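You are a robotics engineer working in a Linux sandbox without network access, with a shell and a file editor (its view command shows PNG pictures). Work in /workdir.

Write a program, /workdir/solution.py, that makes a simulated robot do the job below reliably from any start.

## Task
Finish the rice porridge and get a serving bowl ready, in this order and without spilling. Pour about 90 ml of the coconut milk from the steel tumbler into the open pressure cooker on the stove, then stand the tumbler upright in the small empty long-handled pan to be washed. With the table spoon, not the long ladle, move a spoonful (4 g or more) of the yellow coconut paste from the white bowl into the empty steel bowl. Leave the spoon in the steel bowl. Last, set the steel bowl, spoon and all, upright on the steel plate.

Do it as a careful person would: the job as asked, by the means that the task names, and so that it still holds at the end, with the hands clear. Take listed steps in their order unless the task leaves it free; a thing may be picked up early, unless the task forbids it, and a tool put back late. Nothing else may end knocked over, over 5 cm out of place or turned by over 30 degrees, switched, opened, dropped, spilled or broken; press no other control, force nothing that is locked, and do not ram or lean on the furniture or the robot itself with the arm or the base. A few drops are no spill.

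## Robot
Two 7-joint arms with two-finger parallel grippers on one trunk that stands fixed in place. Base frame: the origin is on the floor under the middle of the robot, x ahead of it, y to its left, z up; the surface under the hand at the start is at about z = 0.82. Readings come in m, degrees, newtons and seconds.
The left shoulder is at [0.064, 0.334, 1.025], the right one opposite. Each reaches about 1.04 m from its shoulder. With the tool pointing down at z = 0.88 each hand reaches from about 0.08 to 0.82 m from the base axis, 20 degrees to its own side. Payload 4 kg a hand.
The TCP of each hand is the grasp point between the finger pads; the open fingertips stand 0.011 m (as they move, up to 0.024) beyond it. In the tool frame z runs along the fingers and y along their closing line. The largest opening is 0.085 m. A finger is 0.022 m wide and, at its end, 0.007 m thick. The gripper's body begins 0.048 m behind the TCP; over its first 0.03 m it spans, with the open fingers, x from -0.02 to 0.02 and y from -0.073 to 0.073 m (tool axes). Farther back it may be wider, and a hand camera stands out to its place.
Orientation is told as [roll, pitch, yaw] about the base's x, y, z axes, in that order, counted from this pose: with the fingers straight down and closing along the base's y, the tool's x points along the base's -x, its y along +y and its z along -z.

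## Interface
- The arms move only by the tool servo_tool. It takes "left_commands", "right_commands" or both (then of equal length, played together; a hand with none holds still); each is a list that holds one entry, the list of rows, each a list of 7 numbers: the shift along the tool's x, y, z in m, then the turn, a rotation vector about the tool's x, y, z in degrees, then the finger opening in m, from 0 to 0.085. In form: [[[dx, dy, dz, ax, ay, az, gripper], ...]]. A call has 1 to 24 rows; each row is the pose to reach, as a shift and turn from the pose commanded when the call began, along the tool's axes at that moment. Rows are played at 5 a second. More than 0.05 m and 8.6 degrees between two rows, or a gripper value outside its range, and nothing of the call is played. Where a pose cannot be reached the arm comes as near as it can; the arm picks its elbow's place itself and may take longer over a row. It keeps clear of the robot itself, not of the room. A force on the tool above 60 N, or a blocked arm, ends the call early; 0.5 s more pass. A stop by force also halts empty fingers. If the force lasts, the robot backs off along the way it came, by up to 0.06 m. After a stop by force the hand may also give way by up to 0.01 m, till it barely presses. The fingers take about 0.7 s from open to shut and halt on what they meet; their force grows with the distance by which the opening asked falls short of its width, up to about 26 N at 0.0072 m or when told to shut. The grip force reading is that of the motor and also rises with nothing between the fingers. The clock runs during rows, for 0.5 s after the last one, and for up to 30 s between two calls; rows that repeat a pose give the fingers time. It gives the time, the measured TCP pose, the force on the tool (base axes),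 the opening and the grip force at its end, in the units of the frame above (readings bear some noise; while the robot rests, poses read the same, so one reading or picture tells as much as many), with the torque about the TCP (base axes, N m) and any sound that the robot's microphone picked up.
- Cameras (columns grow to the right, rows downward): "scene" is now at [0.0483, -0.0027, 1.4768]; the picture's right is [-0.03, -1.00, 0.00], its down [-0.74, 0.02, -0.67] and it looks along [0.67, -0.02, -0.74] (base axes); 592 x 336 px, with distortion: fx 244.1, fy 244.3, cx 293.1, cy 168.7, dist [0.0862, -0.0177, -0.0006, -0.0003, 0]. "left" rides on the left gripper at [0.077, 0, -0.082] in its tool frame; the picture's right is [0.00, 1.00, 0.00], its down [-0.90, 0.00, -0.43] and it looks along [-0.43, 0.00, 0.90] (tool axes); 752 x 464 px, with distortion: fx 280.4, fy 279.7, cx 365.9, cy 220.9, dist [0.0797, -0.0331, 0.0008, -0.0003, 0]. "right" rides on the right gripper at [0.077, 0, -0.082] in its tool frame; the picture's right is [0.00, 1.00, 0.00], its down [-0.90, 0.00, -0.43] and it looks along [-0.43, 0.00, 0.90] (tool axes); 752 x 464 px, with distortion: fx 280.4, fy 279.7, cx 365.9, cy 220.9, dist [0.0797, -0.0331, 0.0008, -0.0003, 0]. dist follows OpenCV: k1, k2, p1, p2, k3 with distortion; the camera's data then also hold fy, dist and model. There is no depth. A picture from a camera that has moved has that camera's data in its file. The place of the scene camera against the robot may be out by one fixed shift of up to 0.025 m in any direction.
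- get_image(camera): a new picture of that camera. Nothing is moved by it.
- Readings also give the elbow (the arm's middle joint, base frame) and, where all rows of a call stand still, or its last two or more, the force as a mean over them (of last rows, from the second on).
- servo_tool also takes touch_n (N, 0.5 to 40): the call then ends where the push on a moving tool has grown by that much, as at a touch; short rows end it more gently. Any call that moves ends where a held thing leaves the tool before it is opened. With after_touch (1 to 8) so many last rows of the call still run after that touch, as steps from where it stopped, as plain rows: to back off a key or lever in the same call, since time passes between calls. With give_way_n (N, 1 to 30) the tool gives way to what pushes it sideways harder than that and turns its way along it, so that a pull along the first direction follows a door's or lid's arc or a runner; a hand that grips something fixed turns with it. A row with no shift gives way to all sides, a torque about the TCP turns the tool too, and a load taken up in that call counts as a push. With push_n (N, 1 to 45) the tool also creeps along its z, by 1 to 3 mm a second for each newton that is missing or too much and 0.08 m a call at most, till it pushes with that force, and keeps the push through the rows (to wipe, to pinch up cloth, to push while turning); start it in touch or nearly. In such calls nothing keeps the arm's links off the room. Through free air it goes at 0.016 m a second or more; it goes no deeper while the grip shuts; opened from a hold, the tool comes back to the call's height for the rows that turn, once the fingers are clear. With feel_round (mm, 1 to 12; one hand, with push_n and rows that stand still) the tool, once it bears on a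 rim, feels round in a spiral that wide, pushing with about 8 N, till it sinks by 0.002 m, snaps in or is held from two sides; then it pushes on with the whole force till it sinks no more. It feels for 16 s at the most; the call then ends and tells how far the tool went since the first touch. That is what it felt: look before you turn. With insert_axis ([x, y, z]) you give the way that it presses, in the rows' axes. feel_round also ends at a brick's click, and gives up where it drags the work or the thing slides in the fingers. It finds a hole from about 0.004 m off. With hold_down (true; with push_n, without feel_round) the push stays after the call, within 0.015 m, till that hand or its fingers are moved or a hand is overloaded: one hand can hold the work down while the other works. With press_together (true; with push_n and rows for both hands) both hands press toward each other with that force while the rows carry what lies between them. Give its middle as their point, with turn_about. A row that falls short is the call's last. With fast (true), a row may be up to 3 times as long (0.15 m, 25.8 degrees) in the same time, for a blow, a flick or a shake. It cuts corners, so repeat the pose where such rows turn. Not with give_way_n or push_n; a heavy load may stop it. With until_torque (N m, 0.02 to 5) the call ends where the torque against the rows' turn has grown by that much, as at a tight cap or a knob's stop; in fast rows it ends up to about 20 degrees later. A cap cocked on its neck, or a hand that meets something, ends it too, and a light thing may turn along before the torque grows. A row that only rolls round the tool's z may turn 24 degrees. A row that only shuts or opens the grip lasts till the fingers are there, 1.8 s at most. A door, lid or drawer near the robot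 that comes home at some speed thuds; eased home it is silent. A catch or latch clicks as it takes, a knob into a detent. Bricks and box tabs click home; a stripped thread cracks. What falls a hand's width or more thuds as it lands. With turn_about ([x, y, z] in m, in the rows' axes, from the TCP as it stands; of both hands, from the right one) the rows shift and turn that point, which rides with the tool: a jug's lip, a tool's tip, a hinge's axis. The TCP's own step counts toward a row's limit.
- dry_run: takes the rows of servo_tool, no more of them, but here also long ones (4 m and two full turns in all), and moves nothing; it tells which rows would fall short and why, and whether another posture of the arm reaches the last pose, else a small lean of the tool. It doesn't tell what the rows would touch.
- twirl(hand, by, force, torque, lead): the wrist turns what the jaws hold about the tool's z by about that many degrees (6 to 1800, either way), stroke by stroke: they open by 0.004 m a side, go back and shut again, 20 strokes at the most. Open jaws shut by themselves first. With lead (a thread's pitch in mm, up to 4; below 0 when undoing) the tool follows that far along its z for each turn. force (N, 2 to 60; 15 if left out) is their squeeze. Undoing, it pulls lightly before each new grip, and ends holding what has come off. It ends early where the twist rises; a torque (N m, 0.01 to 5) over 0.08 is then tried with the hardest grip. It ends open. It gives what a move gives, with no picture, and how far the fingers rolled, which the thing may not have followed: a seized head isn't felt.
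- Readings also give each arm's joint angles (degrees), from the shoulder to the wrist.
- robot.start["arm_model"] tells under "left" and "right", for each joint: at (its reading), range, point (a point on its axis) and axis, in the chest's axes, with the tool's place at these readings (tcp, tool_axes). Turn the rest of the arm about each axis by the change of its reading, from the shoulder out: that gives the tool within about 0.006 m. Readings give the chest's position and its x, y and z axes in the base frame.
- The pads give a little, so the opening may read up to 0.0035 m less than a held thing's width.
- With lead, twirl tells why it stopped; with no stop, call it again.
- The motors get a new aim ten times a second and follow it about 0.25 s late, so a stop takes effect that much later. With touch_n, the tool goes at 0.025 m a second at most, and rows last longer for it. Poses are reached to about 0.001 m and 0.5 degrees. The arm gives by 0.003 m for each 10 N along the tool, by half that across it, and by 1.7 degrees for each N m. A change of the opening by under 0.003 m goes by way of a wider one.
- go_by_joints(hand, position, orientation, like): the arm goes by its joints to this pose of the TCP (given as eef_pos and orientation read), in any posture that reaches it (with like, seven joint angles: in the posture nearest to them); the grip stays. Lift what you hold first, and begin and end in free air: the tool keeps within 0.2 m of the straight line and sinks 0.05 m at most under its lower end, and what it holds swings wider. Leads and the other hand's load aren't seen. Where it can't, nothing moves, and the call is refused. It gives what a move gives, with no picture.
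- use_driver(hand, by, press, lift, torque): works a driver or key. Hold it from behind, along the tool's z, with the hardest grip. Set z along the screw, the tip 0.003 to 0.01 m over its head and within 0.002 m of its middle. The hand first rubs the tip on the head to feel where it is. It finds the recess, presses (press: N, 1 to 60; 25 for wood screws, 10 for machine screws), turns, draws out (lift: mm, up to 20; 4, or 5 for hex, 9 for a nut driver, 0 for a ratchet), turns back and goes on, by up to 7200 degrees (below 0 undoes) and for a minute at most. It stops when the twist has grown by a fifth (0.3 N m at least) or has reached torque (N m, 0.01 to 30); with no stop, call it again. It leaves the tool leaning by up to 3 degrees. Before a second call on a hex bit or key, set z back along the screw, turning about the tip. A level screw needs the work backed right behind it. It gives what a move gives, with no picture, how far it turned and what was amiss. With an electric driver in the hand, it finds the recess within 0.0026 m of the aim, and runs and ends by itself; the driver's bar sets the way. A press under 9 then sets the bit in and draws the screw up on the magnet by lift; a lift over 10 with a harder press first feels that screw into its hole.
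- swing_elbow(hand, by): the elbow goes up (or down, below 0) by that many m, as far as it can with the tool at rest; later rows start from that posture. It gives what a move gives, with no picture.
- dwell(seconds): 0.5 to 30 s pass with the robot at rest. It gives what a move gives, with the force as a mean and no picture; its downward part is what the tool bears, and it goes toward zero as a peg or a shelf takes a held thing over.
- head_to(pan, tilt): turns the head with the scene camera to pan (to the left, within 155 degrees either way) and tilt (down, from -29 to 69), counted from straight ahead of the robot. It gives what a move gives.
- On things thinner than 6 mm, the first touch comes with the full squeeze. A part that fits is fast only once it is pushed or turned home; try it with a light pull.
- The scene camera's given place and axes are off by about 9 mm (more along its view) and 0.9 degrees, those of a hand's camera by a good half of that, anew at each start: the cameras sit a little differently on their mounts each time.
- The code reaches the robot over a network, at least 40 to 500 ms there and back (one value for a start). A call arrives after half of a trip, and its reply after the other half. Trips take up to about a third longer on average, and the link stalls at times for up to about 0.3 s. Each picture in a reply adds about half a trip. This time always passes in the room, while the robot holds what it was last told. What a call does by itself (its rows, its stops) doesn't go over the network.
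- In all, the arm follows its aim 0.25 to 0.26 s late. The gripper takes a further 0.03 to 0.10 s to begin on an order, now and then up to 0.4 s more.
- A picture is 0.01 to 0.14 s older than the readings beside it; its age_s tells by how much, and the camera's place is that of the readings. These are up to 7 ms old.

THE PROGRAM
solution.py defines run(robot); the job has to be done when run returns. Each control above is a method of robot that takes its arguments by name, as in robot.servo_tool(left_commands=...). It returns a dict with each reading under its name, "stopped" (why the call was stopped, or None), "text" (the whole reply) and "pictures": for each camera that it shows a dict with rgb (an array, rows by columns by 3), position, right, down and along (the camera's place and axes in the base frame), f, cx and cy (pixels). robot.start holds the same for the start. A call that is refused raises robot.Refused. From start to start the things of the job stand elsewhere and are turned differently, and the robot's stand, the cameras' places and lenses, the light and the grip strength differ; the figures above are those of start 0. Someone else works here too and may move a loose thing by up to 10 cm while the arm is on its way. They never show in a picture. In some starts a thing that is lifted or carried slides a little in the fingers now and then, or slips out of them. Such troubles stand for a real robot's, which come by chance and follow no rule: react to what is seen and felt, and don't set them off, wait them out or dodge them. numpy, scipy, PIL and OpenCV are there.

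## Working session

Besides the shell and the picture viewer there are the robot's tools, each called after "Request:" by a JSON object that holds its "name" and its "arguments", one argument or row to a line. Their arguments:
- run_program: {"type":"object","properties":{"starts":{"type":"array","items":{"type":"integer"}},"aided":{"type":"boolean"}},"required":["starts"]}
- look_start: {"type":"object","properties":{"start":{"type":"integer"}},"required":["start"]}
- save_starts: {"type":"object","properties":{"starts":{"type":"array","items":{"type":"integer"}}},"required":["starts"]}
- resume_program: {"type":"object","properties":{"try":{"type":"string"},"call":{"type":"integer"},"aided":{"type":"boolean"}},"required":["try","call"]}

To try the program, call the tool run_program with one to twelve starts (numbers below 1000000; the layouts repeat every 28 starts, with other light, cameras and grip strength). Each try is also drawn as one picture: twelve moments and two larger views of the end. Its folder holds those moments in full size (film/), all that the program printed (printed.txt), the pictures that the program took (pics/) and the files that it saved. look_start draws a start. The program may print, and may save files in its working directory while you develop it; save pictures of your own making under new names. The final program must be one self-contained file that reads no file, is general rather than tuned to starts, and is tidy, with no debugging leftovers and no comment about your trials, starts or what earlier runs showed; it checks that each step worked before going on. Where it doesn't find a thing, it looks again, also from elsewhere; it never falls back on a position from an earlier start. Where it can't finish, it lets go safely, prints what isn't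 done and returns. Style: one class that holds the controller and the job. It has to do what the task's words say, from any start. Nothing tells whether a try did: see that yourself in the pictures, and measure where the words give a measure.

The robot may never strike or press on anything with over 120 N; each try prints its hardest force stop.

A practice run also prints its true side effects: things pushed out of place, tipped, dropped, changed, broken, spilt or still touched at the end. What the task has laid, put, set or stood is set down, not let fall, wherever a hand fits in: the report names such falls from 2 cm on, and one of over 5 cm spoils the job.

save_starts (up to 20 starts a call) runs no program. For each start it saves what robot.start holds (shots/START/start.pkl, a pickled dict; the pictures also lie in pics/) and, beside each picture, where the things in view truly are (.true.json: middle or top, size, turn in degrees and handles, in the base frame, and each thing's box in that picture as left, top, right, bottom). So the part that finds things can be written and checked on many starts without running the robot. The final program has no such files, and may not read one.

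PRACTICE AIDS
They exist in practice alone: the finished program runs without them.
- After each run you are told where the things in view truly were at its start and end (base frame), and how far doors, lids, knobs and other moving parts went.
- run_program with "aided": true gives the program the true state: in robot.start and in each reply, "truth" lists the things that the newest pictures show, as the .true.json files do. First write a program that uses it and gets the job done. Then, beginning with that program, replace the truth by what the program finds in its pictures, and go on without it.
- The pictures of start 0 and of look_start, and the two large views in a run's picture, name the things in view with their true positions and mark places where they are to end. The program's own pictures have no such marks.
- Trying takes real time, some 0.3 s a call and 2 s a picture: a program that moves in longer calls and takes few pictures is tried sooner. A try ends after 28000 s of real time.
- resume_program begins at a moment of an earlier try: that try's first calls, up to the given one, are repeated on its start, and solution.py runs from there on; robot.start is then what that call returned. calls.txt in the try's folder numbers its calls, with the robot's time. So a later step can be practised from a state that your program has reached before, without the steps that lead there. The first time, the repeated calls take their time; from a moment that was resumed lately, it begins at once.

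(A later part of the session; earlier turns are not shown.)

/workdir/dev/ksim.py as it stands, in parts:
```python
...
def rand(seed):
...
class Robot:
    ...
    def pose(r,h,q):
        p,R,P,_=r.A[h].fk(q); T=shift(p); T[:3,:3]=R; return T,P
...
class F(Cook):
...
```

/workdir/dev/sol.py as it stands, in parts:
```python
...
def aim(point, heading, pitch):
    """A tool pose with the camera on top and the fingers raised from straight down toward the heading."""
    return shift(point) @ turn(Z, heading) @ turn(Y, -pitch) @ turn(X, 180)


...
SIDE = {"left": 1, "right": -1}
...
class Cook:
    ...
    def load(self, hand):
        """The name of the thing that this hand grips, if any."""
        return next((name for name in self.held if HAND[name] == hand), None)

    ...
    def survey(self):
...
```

```bash
cd /workdir && cat dev/log.py dev/ksim.py dev/kin.py dev/off.py dev/pv.py dev/br.py dev/build.sh
```

```text
# ---- development only
import pickle, traceback
np.set_printoptions(precision=3,suppress=True,linewidth=200)
_LOG=open('log.txt','w'); _P=[]; WEIGH=0
def _log(*a): print(*a,file=_LOG,flush=True)
def _truth(c,L):
    for t in L or []:
        if 'centre' not in t or 'yaw' not in t: continue
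        p=np.array(t['centre']); n=t['name']
        k={'tumbl':'tumbler','press':'cooker','milk ':'pan','white':'white bowl'}.get(n[:5],n).replace('steel plate','plate')
        if k=='pan': p=p-place(turn(Z,t['yaw']),np.array([0.0752,-0.0038,0]))
        if k=='cooker':
            if 'cooker' in c.T: continue
            p=p+[0.058,-0.009,0]
        c.T[k]=(p,t['yaw'],t['tilt'])
class Dev(Cook):
    T={}; milk=None
    def call(s,control,**a):
        r=super().call(control,**a); s.n=getattr(s,'n',0)+1
        if control=='get_image':
            _truth(s,r.get('truth')); h=a['camera']; pic=dict(r['pictures'][h]); pic['rgb']=cv2.imencode('.png',pic['rgb'])[1]
            _P.append(dict(hand=h,pic=pic,T=dict(s.T),tool=s.tool(h),width=s.readings[h+'_gripper_width'],mount=s.mount[h],held=dict(s.held),places=dict(s.places),counter=s.counter,time=s.readings['time'],where=[f.name for f in traceback.extract_stack()][-8:-1]))
            _log('%.0f'%s.readings['time'],'pic',len(_P)-1,h,'call',s.n)
        elif r.get('stopped'): _log('%.0f'%s.readings['time'],'stop',r['stopped'][:70],[s.readings[h+k] for h in SIDE if h+'_commands' in a for k in('_eef_pos','_force','_gripper_width')])
        if 'sound' in r.get('text','') : _log('   SOUND',[l for l in r['text'].split('\n') if 'sound' in l])
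        return r
    def reaches(s,hand,path):
        s.n+=1; real=s.robot
        class R:
            def dry_run(_,**a): s.dry=real.dry_run(**a); return s.dry
        s.robot=R()
        try: ok=super().reaches(hand,path)
        finally: s.robot=real
        if not ok: _log('   dry_run says no: heading %.0f'%bearing(place(turn(Z,90),path[-1][:3,1])),s.readings[hand+'_joint angles'],s.dry['text'].replace('\n',' | ')[:600])
        return ok
    def spot_laid_spoon(s,views):
        ok=super().spot_laid_spoon(views); t=s.T.get('spoon')
        _log('   laid',len(views),ok,'%.2f'%s.seen[1],'yaw %.0f'%bearing(s.seen[2][:3,0]),'' if t is None else 'true %d %d'%t[1:]); s.seen=s.seen0; return ok
    def could_be(s,*a):
        s.seen0=s.seen; return super().could_be(*a)
    def spot(s,name,views,reach=None,least=0.36):
        ok=super().spot(name,views,reach,least); P=s.places[name] if ok else s.seen[2]; t=s.T.get(name)
        _log('   spot',name,len(views),reach,ok,'%.2f'%s.seen[1],P[:2,3],'%.0f'%bearing(P[:3,0]),'' if t is None else 'err %s yaw %.0f'%((P[:2,3]-t[0][:2])*1000,t[1]))
        return ok
    def measure_grip(s,hand,view):
        n=s.load(hand); g=s.held[n]; super().measure_grip(hand,view); d=between(g,s.held[n]); P=s.tool(hand)@s.held[n]; t=s.T.get(n)
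        _log('   grip',n,d[0]*1000,d[1],'w %.4f'%s.readings[hand+'_gripper_width'],'milk %s'%(s.milk and round(s.milk,1)) if n=='tumbler' else '','' if t is None else 'err %s tilt %d/%.0f'%((place(P,Z*{'tumbler':0.046,'spoon':0.009,'steel bowl':0.025}[n])-t[0])*1000,t[2],np.degrees(np.arccos(min(1,P[2,2])))))
        if WEIGH and n=='tumbler' and traceback.extract_stack()[-2].name in('pick_up','pour_milk'):
            _log('   weigh %.3f'%np.mean([s.call('dwell',seconds=30)[hand+'_mean force'][2] for _ in range(WEIGH)]))
    def set_out(s,hand,name,plans,pace=1.0):
        p=super().set_out(hand,name,plans,pace); path=s.carrying(hand,s.places[name]@p)
        _log('%.0f'%s.readings['time'],'at',name,'heading %.0f'%bearing(place(turn(Z,90),path[-1][:3,1])),'risk %.2f'%s.risk(hand,path,None if name=='cooker' else name),s.readings[hand+'_joint angles'])
        return p
    def paste_in_bowl(s,v):
        g=super().paste_in_bowl(v); _log('   paste %.1f'%g); return g
    def calibrate(s,v):
        super().calibrate(v); _log('   counter %.4f'%s.counter)
    def attempt(s,action):
        def f():
            try: action()
            except Exception as e: _log('%.0f'%s.readings['time'],'TROUBLE',e,'call',s.n,[(s.readings[h+'_gripper_width'],s.readings[h+'_joint angles']) for h in SIDE]); raise
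        _log('%.0f'%s.readings['time'],'==',action.__name__,'call',getattr(s,'n',0)); return super().attempt(f)
def run(robot):
    c=Dev(robot)
    try: c.work()
    finally: pickle.dump(_P,open('pics.pkl','wb'))
"""kinematic stand-in: python3 dev/ksim.py first last"""
import sys,pickle,time
from sol import *
import sol,kin
np.set_printoptions(precision=0,suppress=True,linewidth=200)
L=pickle.load(open('/workdir/out/layouts.pkl','rb'))
def layout(s):
    out={}
    for n,t in L[s].items():
        k={'tumbl':'tumbler','press':'cooker','milk ':'pan','white':'white bowl'}.get(n[:5],n).replace('steel plate','plate')
        if k not in OUTLINES: continue
        p=np.array([*t['centre'][:2],0.82]); yaw=t['yaw']
        if k=='pan': p=p-place(turn(Z,t['yaw']),np.array([0.0752,-0.0038,0]))
        if k=='cooker': p=p+[0.058,-0.009,0]; yaw=157
        out[k]=shift(p)@turn(Z,yaw if k in('pan','cooker','spoon') else 0)
    return out
BASE=[layout(s) for s in range(20)]
def foot(k,P):
    if k=='spoon': return [(place(P,x*X),0.02) for x in(-.085,-.04,0,.04,.075)]
    return [(P[:3,3],RIMS[k][0])]+([(place(P,x*X),0.02) for x in(.1,.15,.2)] if k=='pan' else [])
def rand(seed):
    if seed<20: return dict(BASE[seed])
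    rng=np.random.default_rng(seed); ck=BASE[rng.integers(20)]['cooker']
    while True:
        out={'cooker':ck}
        for k in BASE[0]:
            if k=='cooker': continue
            B=BASE[rng.integers(20)]; P=B[k].copy(); P[:2,3]+=(ck-B['cooker'])[:2,3]+rng.normal(0,0.03,2)
            out[k]=P@turn(Z,rng.uniform(0,360) if k in('pan','spoon') else 0)
        F=[(k,*f) for k in out if k!='cooker' for f in foot(k,out[k])]
        if all(ck[0,3]-0.63<p[0]-r+0.0 and p[0]+r<ck[0,3]-0.195 for _,p,r in F) and all(a==b or norm(p-q)>r+t+0.015 for a,p,r in F for b,q,t in F): return out
class Robot:
    Refused=KeyError
    def __init__(r,seed):
        r.A,r.start=kin.arms(seed%20); r.q={h:np.array(r.start[h+'_joint angles']) for h in SIDE}; r.w={h:.085 for h in SIDE}; r.low=9; r.q2=99; r.no=0; r.room=99; r.rng=np.random.default_rng(seed)
    def pose(r,h,q):
        p,R,P,_=r.A[h].fk(q); T=shift(p); T[:3,:3]=R; return T,P
    def reply(r):
        o={'stopped':None,'text':''}
        for h in SIDE:
            T,P=r.pose(h,r.q[h]); o.update({h+'_eef_pos':T[:3,3],h+'_orientation':Rotation.from_matrix((T@turn(Y,180))[:3,:3]).as_euler('xyz',degrees=True),h+'_joint angles':r.q[h].copy(),h+'_gripper_width':r.w[h],h+'_elbow':P[3]})
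        return o
    def play(r,h,rows,real):
        q=r.q[h]; T=r.pose(h,q)[0]; path=[T]+[T@shift(x[:3])@turn(x[3:6]) for x in rows]; n,at=along(path); worst=0
        for G in at(np.linspace(0,1,int(n*1.5)+2)[1:]):
            q,e=r.A[h].ik(G[:3,3],G[:3,:3],q,n=12); worst=max(worst,e)
            if real: r.low=min(r.low,r.pose(h,q)[1][3,2]); r.q2=min(r.q2,q[1]); r.room=min(r.room,(q-r.A[h].rng[:,0]).min(),(r.A[h].rng[:,1]-q).min())
        if real: r.q[h]=q
        return worst
    def servo_tool(r,touch_n=None,**a):
        (k,rows),=a.items(); h=k.split('_')[0]; r.play(h,rows[0],True); r.w[h]=rows[0][-1][6] or (0.066 if h=='right' else 0.008); return r.reply()
    def dry_run(r,**a):
        (k,rows),=a.items(); h=k.split('_')[0]; bad=r.play(h,rows[0],False)>0.003; r.no+=bad
        return {h+' hand would fall short':'x'} if bad else {}
    def dwell(r,seconds): return {}
    def go_by_joints(r,hand,position,orientation,like):
        R=Rotation.from_euler('xyz',orientation,degrees=True).as_matrix()@turn(Y,180)[:3,:3]
        r.q[hand]=r.A[hand].ik(np.array(position),R,like)[0]; return r.reply()
    def swing_elbow(r,hand,by):
        A=r.A[hand]; q=r.q[hand]; T,P=r.pose(hand,q); goal=P[3,2]+by
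        for _ in range(200):
            tp,_,P,Ax=A.fk(q); n=np.linalg.svd(np.vstack([np.cross(Ax,tp-P).T,Ax.T]))[2][-1]
            best=min((A.ik(T[:3,3],T[:3,:3],q+sg*2*n) for sg in(1,-1)),key=lambda x:abs(A.fk(x[0])[2][3,2]-goal)+10*x[1])[0]
            if abs(A.fk(best)[2][3,2]-goal)>abs(P[3,2]-goal)-3e-4: break
            q=best
        r.q[hand]=q; return r.reply()
class F(Cook):
    def photo(s,h): return sol.SimpleNamespace(pose=s.tool(h))
    def look(s,h): pass
    def calibrate(s,v): pass
    def spot(s,name,views,reach=None,least=0):
        if not reach: s.places[name]=s.truth[name]
        return True
    def spot_laid_spoon(s,*a): return True
    def check_grip(s,h): pass
    def measure_grip(s,h,v): s.milk=60 if s.tool('right')[0,3]>0.72 and s.tool('right')[2,3]>1.05 else 150
    def paste_in_bowl(s,v): return 8
    def touch_down(s,h,g,*a): s.move(h,g)
    def travel(s,hand,paths,pace=1.0,ignore=None):
        st=s.tool(hand); mv=s.move; W=[]
        s.move=lambda h,*g,**k:(W.extend(g),mv(h,*g,**k))
        try: k=super().travel(hand,paths,pace,ignore)
        finally: del s.move
        p=paths[k]; a,b=s.nearness(hand,[p[0],*p],ignore),s.nearness(hand,[st,*W],None); s.near=max(s.near,a,b)
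        s.out.append('%s%.0f/%.0f n%.1f/%.1f %s'%((ignore or '-')[:2],bearing(place(turn(Z,90),p[0][:3,1])),np.degrees(np.arcsin(p[0][2,0])),a,b,','.join('%.0f'%x for x in s.readings[hand+'_joint angles']))); return k
if __name__=='__main__':
  for seed in range(int(sys.argv[1]),int(sys.argv[2])):
    r=Robot(seed); c=F(r); c.truth=rand(seed); c.out=[]; c.near=0; msg=[]; sol.print=lambda *a:msg.extend(a); t=time.time()
    c.work(); msg=[m for m in msg if m[:3] not in('Pou','Mov','The')]
    print(seed,'elbow %.2f q2 %.0f room %.0f no %d near %.1f %.0fs'%(r.low,r.q2,r.room,r.no,c.near,time.time()-t),*msg[:2],'FAIL' if any('Not done' in m for m in msg) else '','#',' | '.join(c.out),flush=True)
import numpy as np, pickle
from scipy.spatial.transform import Rotation as Rot
R0=np.diag([-1.,1.,-1.])
def rot(axis,deg):
    a=np.asarray(axis,float); a=a/np.linalg.norm(a); t=np.radians(deg)
    K=np.array([[0,-a[2],a[1]],[a[2],0,-a[0]],[-a[1],a[0],0]])
    return np.eye(3)+np.sin(t)*K+(1-np.cos(t))*K@K
X,Y,Z=np.eye(3)
class Arm:
    def __init__(s,m,chest):
        s.at=np.array(m['at']); s.rng=np.array(m['range']); s.pt=np.array(m['point'])+chest
        s.ax=np.array(m['axis']); s.ax/=np.linalg.norm(s.ax,axis=1)[:,None]
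        s.tcp=np.array(m['tcp'])+chest; s.R=np.array(m['tool_axes']).T
    def fk(s,q):
        R=np.eye(3); t=np.zeros(3); P=[];A=[]
        for i in range(7):
            P.append(R@s.pt[i]+t); A.append(R@s.ax[i])
            r=rot(s.ax[i],q[i]-s.at[i])
            t=t+R@(s.pt[i]-r@s.pt[i]); R=R@r
        return R@s.tcp+t,R@s.R,np.array(P),np.array(A)
    def ik(s,p,R,q,n=60,margin=3):
        q=np.array(q,float)
        for _ in range(n):
            tp,tR,P,A=s.fk(q)
            e=np.r_[p-tp,0.3*Rot.from_matrix(R@tR.T).as_rotvec()]
            if np.linalg.norm(e)<3e-4: return q,0
            J=np.vstack([np.cross(A,tp-P).T,0.3*A.T])
            free=np.ones(7)
            for k in range(3):
                Jf=J*free
                dq=np.degrees(Jf.T@np.linalg.solve(Jf@Jf.T+1e-4*np.eye(6),e))
                m=np.abs(dq).max()
                if m>15: dq*=15/m
                hit=((q+dq<s.rng[:,0]+margin)|(q+dq>s.rng[:,1]-margin))&(free>0)
                if not hit.any(): break
                free[hit]=0
            q=np.clip(q+dq,s.rng[:,0]+margin,s.rng[:,1]-margin)
        return q,np.linalg.norm(e)
def arms(i=0):
    d=pickle.load(open(f'/workdir/shots/{i}/start.pkl','rb'))
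    return {h:Arm(d['arm_model'][h],np.array(d['chest position'])) for h in('left','right')},d
"""offline helpers on logged pictures"""
import sys; sys.path.insert(0,'/workdir/dev')
from sol import *
import sol, pv
np.set_printoptions(precision=3,suppress=True,linewidth=200)
def cook(p):
    class R: start={}; Refused=KeyError
    c=Cook(R()); h=p['hand']; c.places=dict(p['places']); c.held=dict(p['held']); c.counter=p['counter']; c.mount[h]=p['mount']
    c.readings[h+'_gripper_width']=p['width']; c.tool=lambda hand:p['tool']
    return c
def view(p,mask=True):
    c=cook(p); v=make_view(p['pic'],p['mount']); h=p['hand']
    if mask: v=without(v,[place(p['tool'],part) for part in itertools.chain(*c.parts(h))])
    pic=p['pic']; v.rgb=cv2.undistort(pic['rgb'],v.lens,np.array(pic['dist'],float))
    return v
def draw(v,lines,centre=None,half=110,scale=2,dots=True):
    im=cv2.resize(v.rgb,None,fx=scale,fy=scale,interpolation=cv2.INTER_CUBIC)
    for L,col in lines:
        for q in ((pixels(v,L)+0.5)*scale-0.5)[::3]: cv2.circle(im,tuple(np.round(q).astype(int).tolist()),1,col,-1)
    if centre is not None:
        c=(pixels(v,np.array([centre]))[0]*scale); im=cv2.getRectSubPix(im,(2*half*scale,)*2,tuple(map(float,c)))
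    return im
"""python3 dev/pv.py run out ncols scale idx..."""
import sys,pickle,cv2,numpy as np,glob
sys.path.insert(0,'/workdir/dev')
def load(run):
    if not run.startswith('runs'): run='runs/'+run
    P=pickle.load(open('/workdir/'+run+'/pics.pkl','rb'))
    for p in P: p['pic']['rgb']=cv2.imdecode(p['pic']['rgb'],1)
    return P
def grid(ims,nc,out):
    h=max(i.shape[0] for i in ims); w=max(i.shape[1] for i in ims); nr=-(-len(ims)//nc)
    G=np.zeros((nr*h,nc*w,3),np.uint8)
    for k,i in enumerate(ims): G[k//nc*h:k//nc*h+i.shape[0],k%nc*w:k%nc*w+i.shape[1]]=i
    cv2.imwrite(out,G[...,::-1])
if __name__=='__main__':
    P=load(sys.argv[1]); ims=[]; s=float(sys.argv[4])
    for k in map(int,sys.argv[5:]):
        im=cv2.resize(P[k]['pic']['rgb'],None,fx=s,fy=s,interpolation=cv2.INTER_AREA if s<1 else cv2.INTER_CUBIC)
        cv2.putText(im,str(k),(4,16),0,0.6,(255,255,0),2); ims.append(im)
    grid(ims,int(sys.argv[3]),sys.argv[2])
"""brief of logs: python3 dev/br.py 011 [patterns]"""
import sys,glob,re
for f in sorted(glob.glob('/workdir/runs/%s*/log.txt'%sys.argv[1]),key=lambda f:(f.split('_start')[0],int(re.findall(r'start(\d+)',f)[0]))):
    print('#',f.split('/')[-2]); pat=sys.argv[2] if len(sys.argv)>2 else 'TROUBLE|False|dry_run|SOUND'
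    for l in open(f):
        if re.search(pat,l): print('  ',re.sub(' +',' ',l.strip())[:170])
#!/bin/sh
cd /workdir && cat dev/sol.py dev/log.py > solution.py
```

```bash
cd /workdir && cat > dev/t14.py <<'E'
from ksim import *
r=Robot(0)
np.set_printoptions(precision=2,suppress=True,linewidth=200)
for h in SIDE:
    G=aim([0.44,0.33*SIDE[h],1.18],0,24)
    seen=[]
    rng=np.random.default_rng(0)
    for k in range(150):
        q0=rng.uniform(r.A[h].rng[:,0],r.A[h].rng[:,1])*0.8
        q,e=r.A[h].ik(G[:3,3],G[:3,:3],q0)
        if e<1e-3 and q[1]>0:
            P=r.pose(h,q)[1]
            if P[3,2]>1.25 and SIDE[h]*P[3,1]>0.36: seen.append((q,P[3]))
    seen.sort(key=lambda x:x[0][1])
    print(h)
    for q,p in seen[:30]: print(q.round(),p)
E
OMP_NUM_THREADS=1 python3 dev/t14.py; nproc
```

```text
left
[-103.   16. -122.   93.   22.   73.  -19.] [0.02 0.44 1.43]
[ -93.   21. -120.   93. -151.  -76.  153.] [0.04 0.47 1.42]
[ -91.   22. -120.   93.   30.   77.  -28.] [0.04 0.48 1.42]
[ -75.   33. -123.   93. -135.  -87.  137.] [0.1  0.55 1.38]
[ -73.   34. -124.   93. -133.  -89.  134.] [0.12 0.56 1.38]
[ -72.   35. -124.   93.   48.   90.  -46.] [0.12 0.56 1.37]
[ -71.   36. -125.   93. -132.  -91.  133.] [0.13 0.56 1.37]
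[ -61.   43. -130.   93. -123. -101.  124.] [0.19 0.59 1.33]
[ -53.   49. -135.   93. -117. -110.  118.] [0.24 0.59 1.3 ]
[ -52.   49. -135.   93. -117. -111.  117.] [0.24 0.59 1.3 ]
[ -51.   50. -136.   93. -117. -112.  117.] [0.25 0.59 1.3 ]
[ -51.   50. -136.   93. -116. -112.  116.] [0.25 0.59 1.3 ]
right
[-103.   16. -122.   93.   21.   73.  -19.] [ 0.02 -0.44  1.43]
[ -93.   21. -120.   93. -151.  -76.  153.] [ 0.04 -0.47  1.42]
[ -91.   22. -120.   93.   30.   77.  -28.] [ 0.04 -0.48  1.42]
[ -75.   33. -123.   93. -135.  -87.  137.] [ 0.1  -0.55  1.38]
[ -73.   34. -124.   93. -133.  -89.  134.] [ 0.12 -0.56  1.38]
[ -72.   35. -124.   93.   48.   90.  -46.] [ 0.12 -0.56  1.37]
[ -71.   36. -124.   93. -132.  -91.  133.] [ 0.13 -0.56  1.37]
[ -61.   43. -130.   93. -123. -101.  124.] [ 0.19 -0.59  1.33]
[ -53.   49. -135.   93. -117. -110.  118.] [ 0.24 -0.59  1.3 ]
[ -52.   49. -135.   93. -117. -111.  117.] [ 0.24 -0.59  1.3 ]
[ -51.   50. -136.   93. -117. -112.  117.] [ 0.25 -0.59  1.3 ]
[ -51.   50. -136.   93. -116. -112.  116.] [ 0.25 -0.59  1.3 ]
2
```

```bash
cd /workdir && cat > dev/t14.py <<'E'
from ksim import *
r=Robot(0)
np.set_printoptions(precision=2,suppress=True,linewidth=200)
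A=r.A['left']
p,R,P,Ax=A.fk(np.zeros(7)); print(p,R,P,Ax,sep='\n')
for h in ['left']:
  for G in (aim([0.44,0.33*SIDE[h],1.18],0,24),aim([0.7,0.2,0.87],0,30),aim([0.45,0.0,0.87],0,30),aim([0.45,0.45,0.87],0,30),aim([0.8,0.0,1.15],0,53)):
    seen=[]
    rng=np.random.default_rng(0)
    for k in range(120):
        q0=rng.uniform(r.A[h].rng[:,0],r.A[h].rng[:,1])*0.8
        q,e=r.A[h].ik(G[:3,3],G[:3,:3],q0)
        if e<1e-3 and q[1]>0 and q[5]>0:
            P=r.pose(h,q)[1]
            if P[3,2]>1.1: seen.append((q,P[3]))
    seen.sort(key=lambda x:x[1][1])
    print(h,G[:3,3])
    for q,p in seen: print(q.round(),p)
E
OMP_NUM_THREADS=1 python3 dev/t14.py; python3 - <<'E'
import pickle
for s in range(20):
    d=pickle.load(open(f'/workdir/shots/{s}/start.pkl','rb'))
    print(s,d['left_joint angles'],d['right_joint angles'])
E
```

```text
[0.06 0.33 2.07]
[[-1.  0. -0.]
 [-0. -1.  0.]
 [-0.  0.  1.]]
[[0.06 0.33 0.9 ]
 [0.06 0.34 1.02]
 [0.06 0.34 1.24]
 [0.06 0.34 1.45]
 [0.06 0.33 1.65]
 [0.06 0.33 1.76]
 [0.06 0.33 1.93]]
[[ 0.  0. -1.]
 [-0.  1.  0.]
 [-0. -0.  1.]
 [-0.  1. -0.]
 [ 0. -0.  1.]
 [-0.  1. -0.]
 [-0.  0.  1.]]
left [0.44 0.33 1.18]
[ 61.  47. 140.  95. -57. 110.  62.] [0.23 0.07 1.31]
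[ 63.  45. 139.  95. -55. 108.  61.] [0.21 0.07 1.32]
[ 80.  33. 133.  96. -43.  91.  47.] [0.11 0.1  1.38]
[117.  15. 139.  95. -19.  74.  23.] [0.02 0.22 1.43]
[122.  14. 142.  95. -17.  73.  21.] [0.02 0.23 1.43]
[161.   9. 170.  95.  -5.  70.   9.] [0.   0.29 1.44]
[164.   9. 172.  95.  -5.  70.   8.] [0.   0.29 1.44]
[-169.    8. -167.   94.    1.   70.    3.] [0.   0.32 1.44]
[-161.    8. -160.   94.    2.   70.    1.] [0.   0.33 1.44]
[-103.   16. -122.   93.   22.   73.  -19.] [0.02 0.44 1.43]
[ -91.   22. -120.   93.   30.   77.  -28.] [0.04 0.48 1.42]
[ -72.   35. -124.   93.   48.   90.  -46.] [0.12 0.56 1.37]
left [0.7  0.2  0.87]
[ 55.  71.  90.  94. -91.  65.  43.] [0.3  0.01 1.15]
[ 49.  53.  61.  94. -71.  39.  39.] [0.29 0.08 1.27]
[ 45.  48.  52.  94. -62.  33.  34.] [0.29 0.11 1.3 ]
[ 42.  47.  47.  94. -56.  30.  30.] [0.29 0.13 1.31]
[ 35.  43.  33.  93. -39.  23.  17.] [0.3  0.17 1.33]
[ 33.  42.  29.  93. -33.  22.  12.] [0.3  0.18 1.34]
[ 32.  42.  28.  93. -31.  21.  11.] [0.3  0.18 1.34]
[ 29.  41.  23.  93. -21.  20.   3.] [0.31 0.2  1.34]
[ 28.  41.  21.  93. -18.  20.   0.] [0.31 0.21 1.34]
[ 28.  41.  21.  93. -18.  20.   0.] [0.31 0.21 1.34]
[ 23.  40.  14.  93.  -4.  19. -12.] [0.31 0.23 1.35]
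[ 23.  40.  13.  93.  -2.  19. -13.] [0.31 0.23 1.35]
[ 23.  40.  12.  93.  -1.  19. -14.] [0.31 0.23 1.35]
[  5.  41. -15.  92.  45.  25. -52.] [0.33 0.31 1.34]
[  3.  42. -20.  92.  50.  27. -56.] [0.34 0.32 1.34]
[  3.  42. -20.  92.  50.  27. -56.] [0.34 0.32 1.34]
[  2.  42. -21.  92.  52.  27. -57.] [0.34 0.33 1.34]
[ -2.  43. -27.  92.  58.  30. -61.] [0.35 0.34 1.33]
[ -4.  44. -31.  91.  61.  32. -63.] [0.35 0.35 1.33]
[ -5.  45. -34.  91.  64.  34. -65.] [0.35 0.36 1.33]
[-14.  51. -51.  91.  77.  45. -71.] [0.37 0.41 1.29]
[-14.  52. -53.  91.  79.  46. -72.] [0.38 0.42 1.29]
left [0.45 0.   0.87]
[102.  75. 100. 114. -80.  64.  15.] [-0.01 -0.07  1.13]
[ 98.  48.  70. 114. -52.  30.  -4.] [0.03 0.01 1.3 ]
[ 96.  46.  66. 113. -46.  27.  -8.] [0.04 0.02 1.31]
[ 96.  46.  65. 113. -46.  27.  -9.] [0.04 0.03 1.32]
[ 89.  39.  51. 113. -19.  20. -33.] [0.07 0.06 1.35]
[ 89.  38.  51. 113. -18.  20. -34.] [0.07 0.07 1.35]
[ 87.  37.  48. 113. -13.  20. -39.] [0.08 0.07 1.36]
[ 87.  37.  48. 113. -13.  20. -39.] [0.08 0.07 1.36]
[ 83.  35.  42. 113.   1.  19. -52.] [0.1  0.09 1.37]
[ 72.  32.  24. 113.  31.  22. -80.] [0.14 0.12 1.38]
[ 69.  31.  21. 112.  35.  23. -84.] [0.14 0.13 1.38]
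[ 68.  31.  19. 112.  37.  24. -86.] [0.15 0.13 1.38]
[ 66.  31.  16. 112.  41.  25. -89.] [0.15 0.13 1.39]
[ 58.  30.   5. 112.  50.  28. -97.] [0.18 0.15 1.39]
[ 56.  30.   3. 112.  52.  29. -99.] [0.18 0.16 1.39]
[  51.   31.   -5.  112.   57.   32. -103.] [0.2  0.17 1.39]
[  50.   31.   -6.  112.   58.   33. -103.] [0.2  0.17 1.39]
[  48.   31.   -8.  112.   59.   34. -104.] [0.21 0.17 1.39]
[  46.   31.  -11.  112.   61.   35. -106.] [0.21 0.18 1.39]
[  43.   32.  -16.  111.   63.   37. -108.] [0.23 0.18 1.38]
[  42.   32.  -18.  111.   64.   38. -108.] [0.23 0.19 1.38]
[  40.   32.  -20.  111.   66.   39. -109.] [0.24 0.19 1.38]
[  24.   39.  -45.  111.   77.   53. -116.] [0.3  0.23 1.35]
[  20.   43.  -54.  111.   81.   60. -118.] [0.33 0.24 1.34]
[  18.   44.  -56.  111.   82.   62. -118.] [0.34 0.25 1.33]
[  17.   46.  -60.  111.   83.   65. -119.] [0.35 0.25 1.32]
[  11.   62.  -80.  110.   93.   86. -120.] [0.42 0.27 1.23]
left [0.45 0.45 0.87]
[ 28.  66. 105. 139. -91.  93. 113.] [0.41 0.16 1.19]
[ 29.  52.  93. 139. -91.  75. 115.] [0.36 0.18 1.28]
[ 15.  25.  56. 138. -94.  37. 118.] [0.24 0.29 1.4 ]
[ 12.  24.  50. 138. -94.  33. 118.] [0.23 0.3  1.41]
[ -4.  20.  29. 138. -96.  24. 121.] [0.2  0.35 1.42]
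[-18.  18.  11. 137. -99.  17. 123.] [0.19 0.38 1.42]
[ -51.   22.  -30.  136. -146.    3.  171.] [0.15 0.45 1.42]
[ -53.   22.  -32.  136. -163.    3. -172.] [0.15 0.46 1.42]
[ -53.   22.  -32.  136. -163.    3. -172.] [0.15 0.46 1.42]
[ -53.   22.  -32.  136. -164.    3. -171.] [0.15 0.46 1.42]
[ -53.   22.  -32.  136. -164.    3. -170.] [0.15 0.46 1.42]
[ -53.   22.  -32.  136. -165.    3. -170.] [0.15 0.46 1.42]
[ -55.   23.  -35.  136.  169.    3. -144.] [0.15 0.46 1.41]
[ -56.   23.  -37.  136.  150.    3. -124.] [0.14 0.47 1.41]
[-60.  25. -43. 136. 120.   5. -95.] [0.14 0.48 1.41]
[-79.  62. -93. 135.  96.  58. -66.] [0.12 0.7  1.23]
[-78.  68. -98. 135.  97.  65. -66.] [0.13 0.71 1.19]
left [0.8  0.   1.15]
[ 57.  69. 116.  51. -88.  70.  -1.] [0.29 0.01 1.17]
[ 58.  67. 112.  51. -83.  67.  -1.] [0.28 0.01 1.18]
[ 59.  58.  87.  51. -58.  55.  -5.] [0.25 0.03 1.25]
[ 59.  55.  80.  51. -49.  52.  -8.] [0.25 0.04 1.26]
[ 57.  51.  70.  51. -38.  48. -13.] [0.25 0.06 1.28]
[ 54.  47.  54.  51. -20.  45. -21.] [0.25 0.08 1.31]
[ 53.  47.  53.  51. -18.  45. -22.] [0.25 0.09 1.31]
[ 52.  46.  50.  51. -15.  44. -23.] [0.25 0.09 1.31]
[ 52.  46.  48.  51. -13.  44. -24.] [0.25 0.1  1.32]
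[ 51.  45.  46.  50. -11.  44. -25.] [0.25 0.1  1.32]
[ 50.  44.  42.  50.  -6.  44. -28.] [0.26 0.11 1.32]
[ 49.  44.  40.  50.  -4.  44. -29.] [0.26 0.11 1.32]
[ 49.  44.  39.  50.  -2.  44. -30.] [0.26 0.11 1.33]
[ 47.  43.  34.  50.   3.  44. -32.] [0.26 0.12 1.33]
[ 43.  42.  24.  50.  14.  44. -38.] [0.27 0.14 1.34]
[ 43.  42.  23.  50.  15.  44. -38.] [0.27 0.14 1.34]
[ 42.  42.  21.  50.  16.  44. -39.] [0.27 0.14 1.34]
[ 40.  42.  15.  50.  23.  45. -42.] [0.28 0.16 1.34]
[ 39.  41.  13.  50.  24.  45. -43.] [0.28 0.16 1.34]
[ 39.  41.  12.  50.  25.  46. -43.] [0.28 0.16 1.34]
[ 37.  41.   9.  50.  28.  46. -45.] [0.29 0.17 1.34]
[ 37.  41.   9.  49.  29.  46. -45.] [0.29 0.17 1.34]
[ 33.  42.  -2.  49.  39.  48. -49.] [0.3  0.18 1.34]
[ 31.  42.  -7.  49.  43.  49. -51.] [0.3  0.19 1.34]
[ 23.  44. -29.  48.  62.  56. -57.] [0.33 0.22 1.33]
[ 20.  46. -38.  48.  69.  59. -59.] [0.34 0.23 1.32]
[ 19.  47. -41.  48.  72.  60. -59.] [0.35 0.24 1.32]
[ 17.  49. -50.  48.  79.  63. -60.] [0.36 0.25 1.31]
[ 16.  49. -53.  48.  82.  65. -61.] [0.37 0.25 1.3 ]
0 [48.3, -3.1, 42.6, 65.0, 2.4, 117.3, 175.3] [104.3, -27.7, 70.1, 92.9, 26.1, 96.5, 146.7]
1 [23.7, 2.8, -4.3, 59.9, 0.2, 117.3, 152.2] [39.1, 25.0, 66.6, 72.1, -23.0, 96.8, -157.5]
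2 [30.5, -0.8, 5.7, 63.5, 0.1, 117.3, 155.2] [39.1, 25.0, 66.6, 72.1, -23.0, 96.8, -157.5]
3 [24.2, -5.5, 3.4, 68.0, 0.4, 117.5, 159.3] [104.6, -28.0, 69.9, 92.9, 26.4, 96.7, 146.2]
4 [45.0, 3.3, 69.4, 61.3, -3.5, 117.5, -157.3] [104.3, -27.7, 70.1, 92.9, 26.1, 96.5, 146.7]
5 [27.8, -0.4, 2.8, 63.1, 0.0, 117.2, 155.0] [112.5, -37.2, 63.7, 92.8, 33.9, 103.2, 134.4]
6 [68.8, -5.9, 58.1, 65.6, 5.6, 117.5, 171.7] [115.0, -40.0, 61.6, 92.7, 36.0, 105.5, 130.8]
7 [28.6, 3.8, 0.1, 58.8, 0.0, 117.4, 151.5] [104.6, -28.0, 69.9, 92.9, 26.4, 96.7, 146.2]
8 [46.8, -6.6, 40.1, 67.5, 4.8, 117.5, 175.3] [104.3, -27.7, 70.1, 92.9, 26.1, 96.5, 146.7]
9 [55.5, -5.6, 47.5, 66.3, 4.6, 117.5, 174.0] [104.3, -27.7, 70.1, 92.9, 26.1, 96.5, 146.7]
10 [25.8, 2.3, -1.5, 60.4, 0.1, 117.3, 152.7] [-107.8, -17.9, -80.0, 89.9, -17.7, 93.2, -152.7]
11 [82.8, -5.6, 51.1, 66.0, 4.9, 117.5, 150.5] [112.5, -37.2, 63.7, 92.8, 33.9, 103.2, 134.4]
12 [19.2, 4.7, 38.1, 58.7, -3.3, 117.5, -162.7] [104.3, -27.7, 70.1, 92.9, 26.1, 96.5, 146.7]
13 [26.6, 0.2, 1.2, 62.5, 0.0, 117.2, 154.6] [104.6, -28.0, 69.9, 92.9, 26.4, 96.7, 146.2]
14 [42.3, -5.7, 17.8, 67.9, 2.0, 117.5, 156.4] [39.1, 25.0, 66.6, 72.1, -23.0, 96.8, -157.5]
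15 [44.9, -5.8, 19.9, 67.9, 2.2, 117.5, 155.9] [39.1, 25.0, 66.6, 72.1, -23.0, 96.8, -157.5]
16 [36.5, -0.8, 11.5, 63.6, 0.2, 117.2, 155.0] [-107.8, -17.9, -80.0, 89.9, -17.7, 93.2, -152.7]
17 [22.8, 3.9, -6.4, 58.7, 0.5, 117.4, 151.0] [112.5, -37.2, 63.7, 92.8, 33.9, 103.2, 134.4]
18 [55.3, -5.9, 28.3, 67.6, 3.1, 117.5, 154.2] [79.7, 20.9, 111.0, 92.9, -19.5, 94.6, -149.0]
19 [21.2, -6.3, 1.5, 68.7, 0.2, 117.5, 160.4] [115.0, -40.0, 61.6, 92.7, 36.0, 105.5, 130.8]
```

```bash
cd /workdir && sed -i 's/^ELBOW_OUT = \[[^]]*\]/ELBOW_OUT = [-72, 35, -124, 93, 48, 90, -46]/' dev/sol.py && (OMP_NUM_THREADS=1 python3 dev/ksim.py 0 10 > out/k0.txt & OMP_NUM_THREADS=1 python3 dev/ksim.py 10 20 > out/k1.txt; wait); cat out/k0.txt out/k1.txt | cut -d'#' -f1; head -3 out/k0.txt | cut -d'#' -f2 | tr '|' '\n'
```

```text
0 elbow 0.89 q2 -108 room 4 no 0 near 0.7 11s  
1 elbow 1.13 q2 -34 room 4 no 12 near 0.8 4s Trouble: there is no free way for the left hand. Trouble: there is no free way for the left hand. FAIL 
2 elbow 1.25 q2 -17 room 4 no 0 near 0.7 11s  
3 elbow 1.20 q2 -34 room 4 no 41 near 0.7 7s Trouble: there is no free way for the right hand. Trouble: there is no free way for the left hand. FAIL 
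4 elbow 0.98 q2 -96 room 4 no 0 near 0.7 10s  
5 elbow 1.14 q2 -73 room 3 no 1 near 0.7 10s  
6 elbow 1.03 q2 -89 room 4 no 0 near 0.7 10s  
7 elbow 1.19 q2 -66 room 3 no 0 near 1.3 10s  
8 elbow 1.17 q2 -68 room 3 no 10 near 1.5 11s  
9 elbow 1.29 q2 -18 room 4 no 12 near 0.7 5s Trouble: there is no free way for the left hand. Trouble: there is no free way for the left hand. FAIL 
10 elbow 0.99 q2 -95 room 4 no 0 near 0.7 10s  
11 elbow 1.31 q2 -13 room 4 no 0 near 0.7 10s  
12 elbow 1.19 q2 -35 room 3 no 23 near 0.7 7s Trouble: there is no free way for the left hand. Trouble: there is no free way for the left hand. FAIL 
13 elbow 1.15 q2 -34 room 4 no 0 near 0.7 10s  
14 elbow 1.25 q2 -21 room 4 no 0 near 0.7 10s  
15 elbow 1.31 q2 -18 room 4 no 12 near 0.9 4s Trouble: there is no free way for the left hand. Trouble: there is no free way for the left hand. FAIL 
16 elbow 1.19 q2 -66 room 3 no 0 near 0.7 11s  
17 elbow 1.25 q2 -18 room 4 no 0 near 0.7 11s  
18 elbow 1.27 q2 -23 room 4 no 0 near 0.7 11s  
19 elbow 1.26 q2 -23 room 4 no 12 near 0.7 6s Trouble: there is no free way for the left hand. Trouble: there is no free way for the left hand. FAIL 
 tu80/53 n0.0/0.0 -36,38,-30,99,-43,58,119 
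 -67/53 n0.7/0.0 1,45,-19,42,-32,65,62 
 pa-58/53 n0.1/0.0 53,30,11,100,50,72,-126 
 --40/24 n0.0/0.0 53,-25,40,103,35,82,-54 
 sp42/36 n0.0/0.0 -69,-89,-41,108,-49,104,-26 
 wh-100/36 n0.0/0.0 -42,46,-61,96,4,58,89 
 st-70/36 n0.0/0.1 -95,46,-66,104,7,63,100 
 st-70/36 n0.0/0.0 -95,45,-65,104,5,63,102 
 st-70/10 n0.1/0.0 -51,44,-52,67,19,97,72 
 pl-40/10 n0.0/0.0 1,23,-50,103,3,49,-9 
 --40/24 n0.0/0.0 -62,-2,-14,92,-24,89,89
 tu30/53 n0.1/0.0 -34,33,-57,124,-27,-17,55 
 -47/53 n0.7/0.1 6,48,-2,35,-36,58,49 
 pa-92/53 n0.8/0.0 52,63,68,58,-3,91,-93 
 --40/24 n0.0/0.0 74,-34,43,103,46,93,-68 
 --40/24 n0.0/0.0 -58,-2,-10,92,-24,89,88 
 --40/24 n0.0/0.0 74,-34,43,103,46,93,-68
 tu80/53 n0.0/0.0 -33,40,-34,95,-41,53,113 
 -47/53 n0.7/0.0 3,48,-11,35,-27,57,46 
 pa-50/53 n0.1/0.0 38,24,1,110,63,63,-127 
 --40/24 n0.0/0.0 22,-17,25,103,22,74,-39 
 sp-79/36 n0.0/0.0 -31,12,-38,119,-38,47,98 
 wh-60/36 n0.0/0.0 -14,24,-28,113,-38,26,82 
 st-70/36 n0.0/0.1 -56,48,-34,73,-11,71,104 
 st-70/36 n0.0/0.0 -56,48,-34,73,-12,71,105 
 st-70/10 n0.1/0.0 -46,10,-30,107,-6,47,92 
 pl-160/10 n0.0/0.0 16,44,-48,70,18,64,104 
 --40/24 n0.0/0.0 -67,-1,-19,92,-24,89,89
```

```bash
cd /workdir && cat > dev/t14.py <<'E'
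from ksim import *
np.set_printoptions(precision=2,suppress=True,linewidth=200)
r=Robot(0); c=F(r); c.truth=rand(0); c.out=[]; c.near=0
mv=c.move
def move(h,*g,**k):
    mv(h,*g,**k); print(h,g[-1][:3,3],r.q[h].round(),r.pose(h,r.q[h])[1][[3,5]].ravel(),r.room)
c.move=move
c.survey()
E
OMP_NUM_THREADS=1 python3 dev/t14.py
```

```text
left [0.46 0.3  1.18] [ -65.   32. -118.   90.   47.   88.  -47.] [0.14 0.53 1.38 0.33 0.3  1.46] 28.24764505025614
left [0.5  0.16 1.18] [  16.   30.  -47.   56.   49.  113. -111.] [0.26 0.28 1.39 0.44 0.03 1.45] 3.896760610259392
left [0.57 0.17 1.26] [-39.  -3. -50.  91. -14.  40.  15.] [0.03 0.32 1.44 0.34 0.25 1.45] 3.896760610259392
left [0.44 0.34 1.15] [-48.   8. -22.  89. -32.  87.  99.] [0.1  0.38 1.44 0.38 0.51 1.4 ] 3.896760610259392
left [0.36 0.47 1.16] [-62. -13. -16. 101. -21.  75.  48.] [0.01 0.25 1.43 0.23 0.47 1.44] 3.896760610259392
right [ 0.46 -0.3   1.18] [ -65.   32. -118.   90.   47.   88.  -47.] [ 0.14 -0.53  1.38  0.33 -0.3   1.46] 3.896760610259392
right [ 0.5  -0.16  1.18] [  16.   30.  -47.   56.   49.  113. -111.] [ 0.26 -0.28  1.39  0.44 -0.03  1.45] 3.896760610259392
right [ 0.57 -0.17  1.26] [-39.  -3. -50.  91. -14.  40.  15.] [ 0.03 -0.32  1.44  0.34 -0.25  1.45] 3.896760610259392
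right [ 0.44 -0.34  1.15] [-48.   8. -22.  89. -32.  87.  99.] [ 0.1  -0.38  1.44  0.38 -0.51  1.4 ] 3.896760610259392
right [ 0.36 -0.47  1.16] [-62. -13. -17. 101. -21.  75.  48.] [ 0.01 -0.25  1.43  0.23 -0.47  1.44] 3.896760610259392
```

```bash
cd /workdir && python3 - <<'E'
import pickle,numpy as np
L=pickle.load(open('out/layouts.pkl','rb'))
for s in (0,1,7):
    print(s)
    for n,t in L[s].items(): print('  ',n,{k:t[k] for k in t if k in('centre','size','yaw','top')})
import collections
D=collections.defaultdict(list)
for s in range(20):
    for n,t in L[s].items():
        if 'centre' in t: D[n].append(t['centre'])
for n,v in D.items(): print(n,len(v),np.min(v,0),np.max(v,0))
E
```

```text
0
   tumbler of coconut milk {'centre': [0.566, -0.1, 0.866], 'size': [0.069, 0.069, 0.092], 'yaw': -60.0}
   pressure cooker {'centre': [0.793, 0.058, 1.003], 'size': [0.215, 0.367, 0.14], 'yaw': -90.0}
   milk pan {'centre': [0.504, -0.397, 0.869], 'size': [0.288, 0.145, 0.098], 'yaw': -68.0}
   spoon {'centre': [0.293, 0.108, 0.829], 'size': [0.189, 0.039, 0.018], 'yaw': 42.0}
   white bowl of coconut paste {'centre': [0.475, 0.13, 0.85], 'size': [0.132, 0.132, 0.059], 'yaw': -83.0}
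   steel bowl {'centre': [0.391, 0.43, 0.845], 'size': [0.132, 0.132, 0.051], 'yaw': -174.0}
   ladle {'centre': [0.318, -0.627, 0.825], 'size': [0.318, 0.068, 0.05], 'yaw': -89.0}
   right burner knob {'centre': [0.666, -0.291, 0.873]}
   steel plate {'centre': [0.35, -0.09, 0.83], 'size': [0.208, 0.208, 0.02], 'yaw': -90.0}
1
   tumbler of coconut milk {'centre': [0.702, -0.104, 0.866], 'size': [0.069, 0.069, 0.092], 'yaw': -86.0}
   pressure cooker {'centre': [0.893, 0.008, 1.003], 'size': [0.215, 0.367, 0.14], 'yaw': -90.0}
   milk pan {'centre': [0.608, -0.36, 0.869], 'size': [0.288, 0.145, 0.098], 'yaw': -172.0}
   spoon {'centre': [0.384, 0.145, 0.829], 'size': [0.189, 0.039, 0.018], 'yaw': -47.0}
   white bowl of coconut paste {'centre': [0.578, 0.122, 0.85], 'size': [0.132, 0.132, 0.059], 'yaw': 79.0}
   steel bowl {'centre': [0.391, 0.352, 0.845], 'size': [0.132, 0.132, 0.051], 'yaw': 86.0}
   right burner knob {'centre': [0.766, -0.341, 0.873]}
   steel plate {'centre': [0.461, -0.09, 0.83], 'size': [0.208, 0.208, 0.02], 'yaw': 82.0}
   lighter button {'centre': [0.817, -0.182, 0.916]}
   ladle {'centre': [0.418, -0.677, 0.825], 'size': [0.318, 0.068, 0.05], 'yaw': -89.0}
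7
   tumbler of coconut milk {'centre': [0.659, -0.253, 0.866], 'size': [0.069, 0.069, 0.092], 'yaw': -115.0}
   pressure cooker {'centre': [0.843, -0.042, 1.003], 'size': [0.215, 0.367, 0.14], 'yaw': -90.0}
   milk pan {'centre': [0.559, -0.494, 0.869], 'size': [0.288, 0.145, 0.098], 'yaw': -54.0}
   spoon {'centre': [0.319, 0.033, 0.829], 'size': [0.189, 0.039, 0.018], 'yaw': 70.0}
   white bowl of coconut paste {'centre': [0.539, 0.037, 0.85], 'size': [0.132, 0.132, 0.059], 'yaw': -10.0}
   steel bowl {'centre': [0.437, 0.252, 0.845], 'size': [0.132, 0.132, 0.051], 'yaw': 52.0}
   steel plate {'centre': [0.4, -0.19, 0.83], 'size': [0.208, 0.208, 0.02], 'yaw': -90.0}
   right burner knob {'centre': [0.716, -0.391, 0.873]}
tumbler of coconut milk 20 [ 0.464 -0.253  0.866] [0.703 0.119 0.866]
pressure cooker 20 [ 0.793 -0.042  1.003] [0.893 0.058 1.003]
milk pan 20 [ 0.445 -0.553  0.869] [ 0.665 -0.305  0.869]
spoon 20 [0.293 0.032 0.829] [0.499 0.373 0.829]
white bowl of coconut paste 20 [0.393 0.003 0.85 ] [0.591 0.326 0.85 ]
steel bowl 20 [0.347 0.25  0.845] [0.592 0.522 0.845]
ladle 16 [ 0.318 -0.677  0.825] [ 0.418 -0.627  0.825]
right burner knob 12 [ 0.666 -0.391  0.873] [ 0.766 -0.291  0.873]
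steel plate 20 [ 0.35  -0.284  0.83 ] [ 0.517 -0.09   0.83 ]
lighter button 4 [ 0.767 -0.182  0.916] [ 0.817 -0.182  0.916]
gas lighter 1 [ 0.855 -0.189  0.915] [ 0.855 -0.189  0.915]
```

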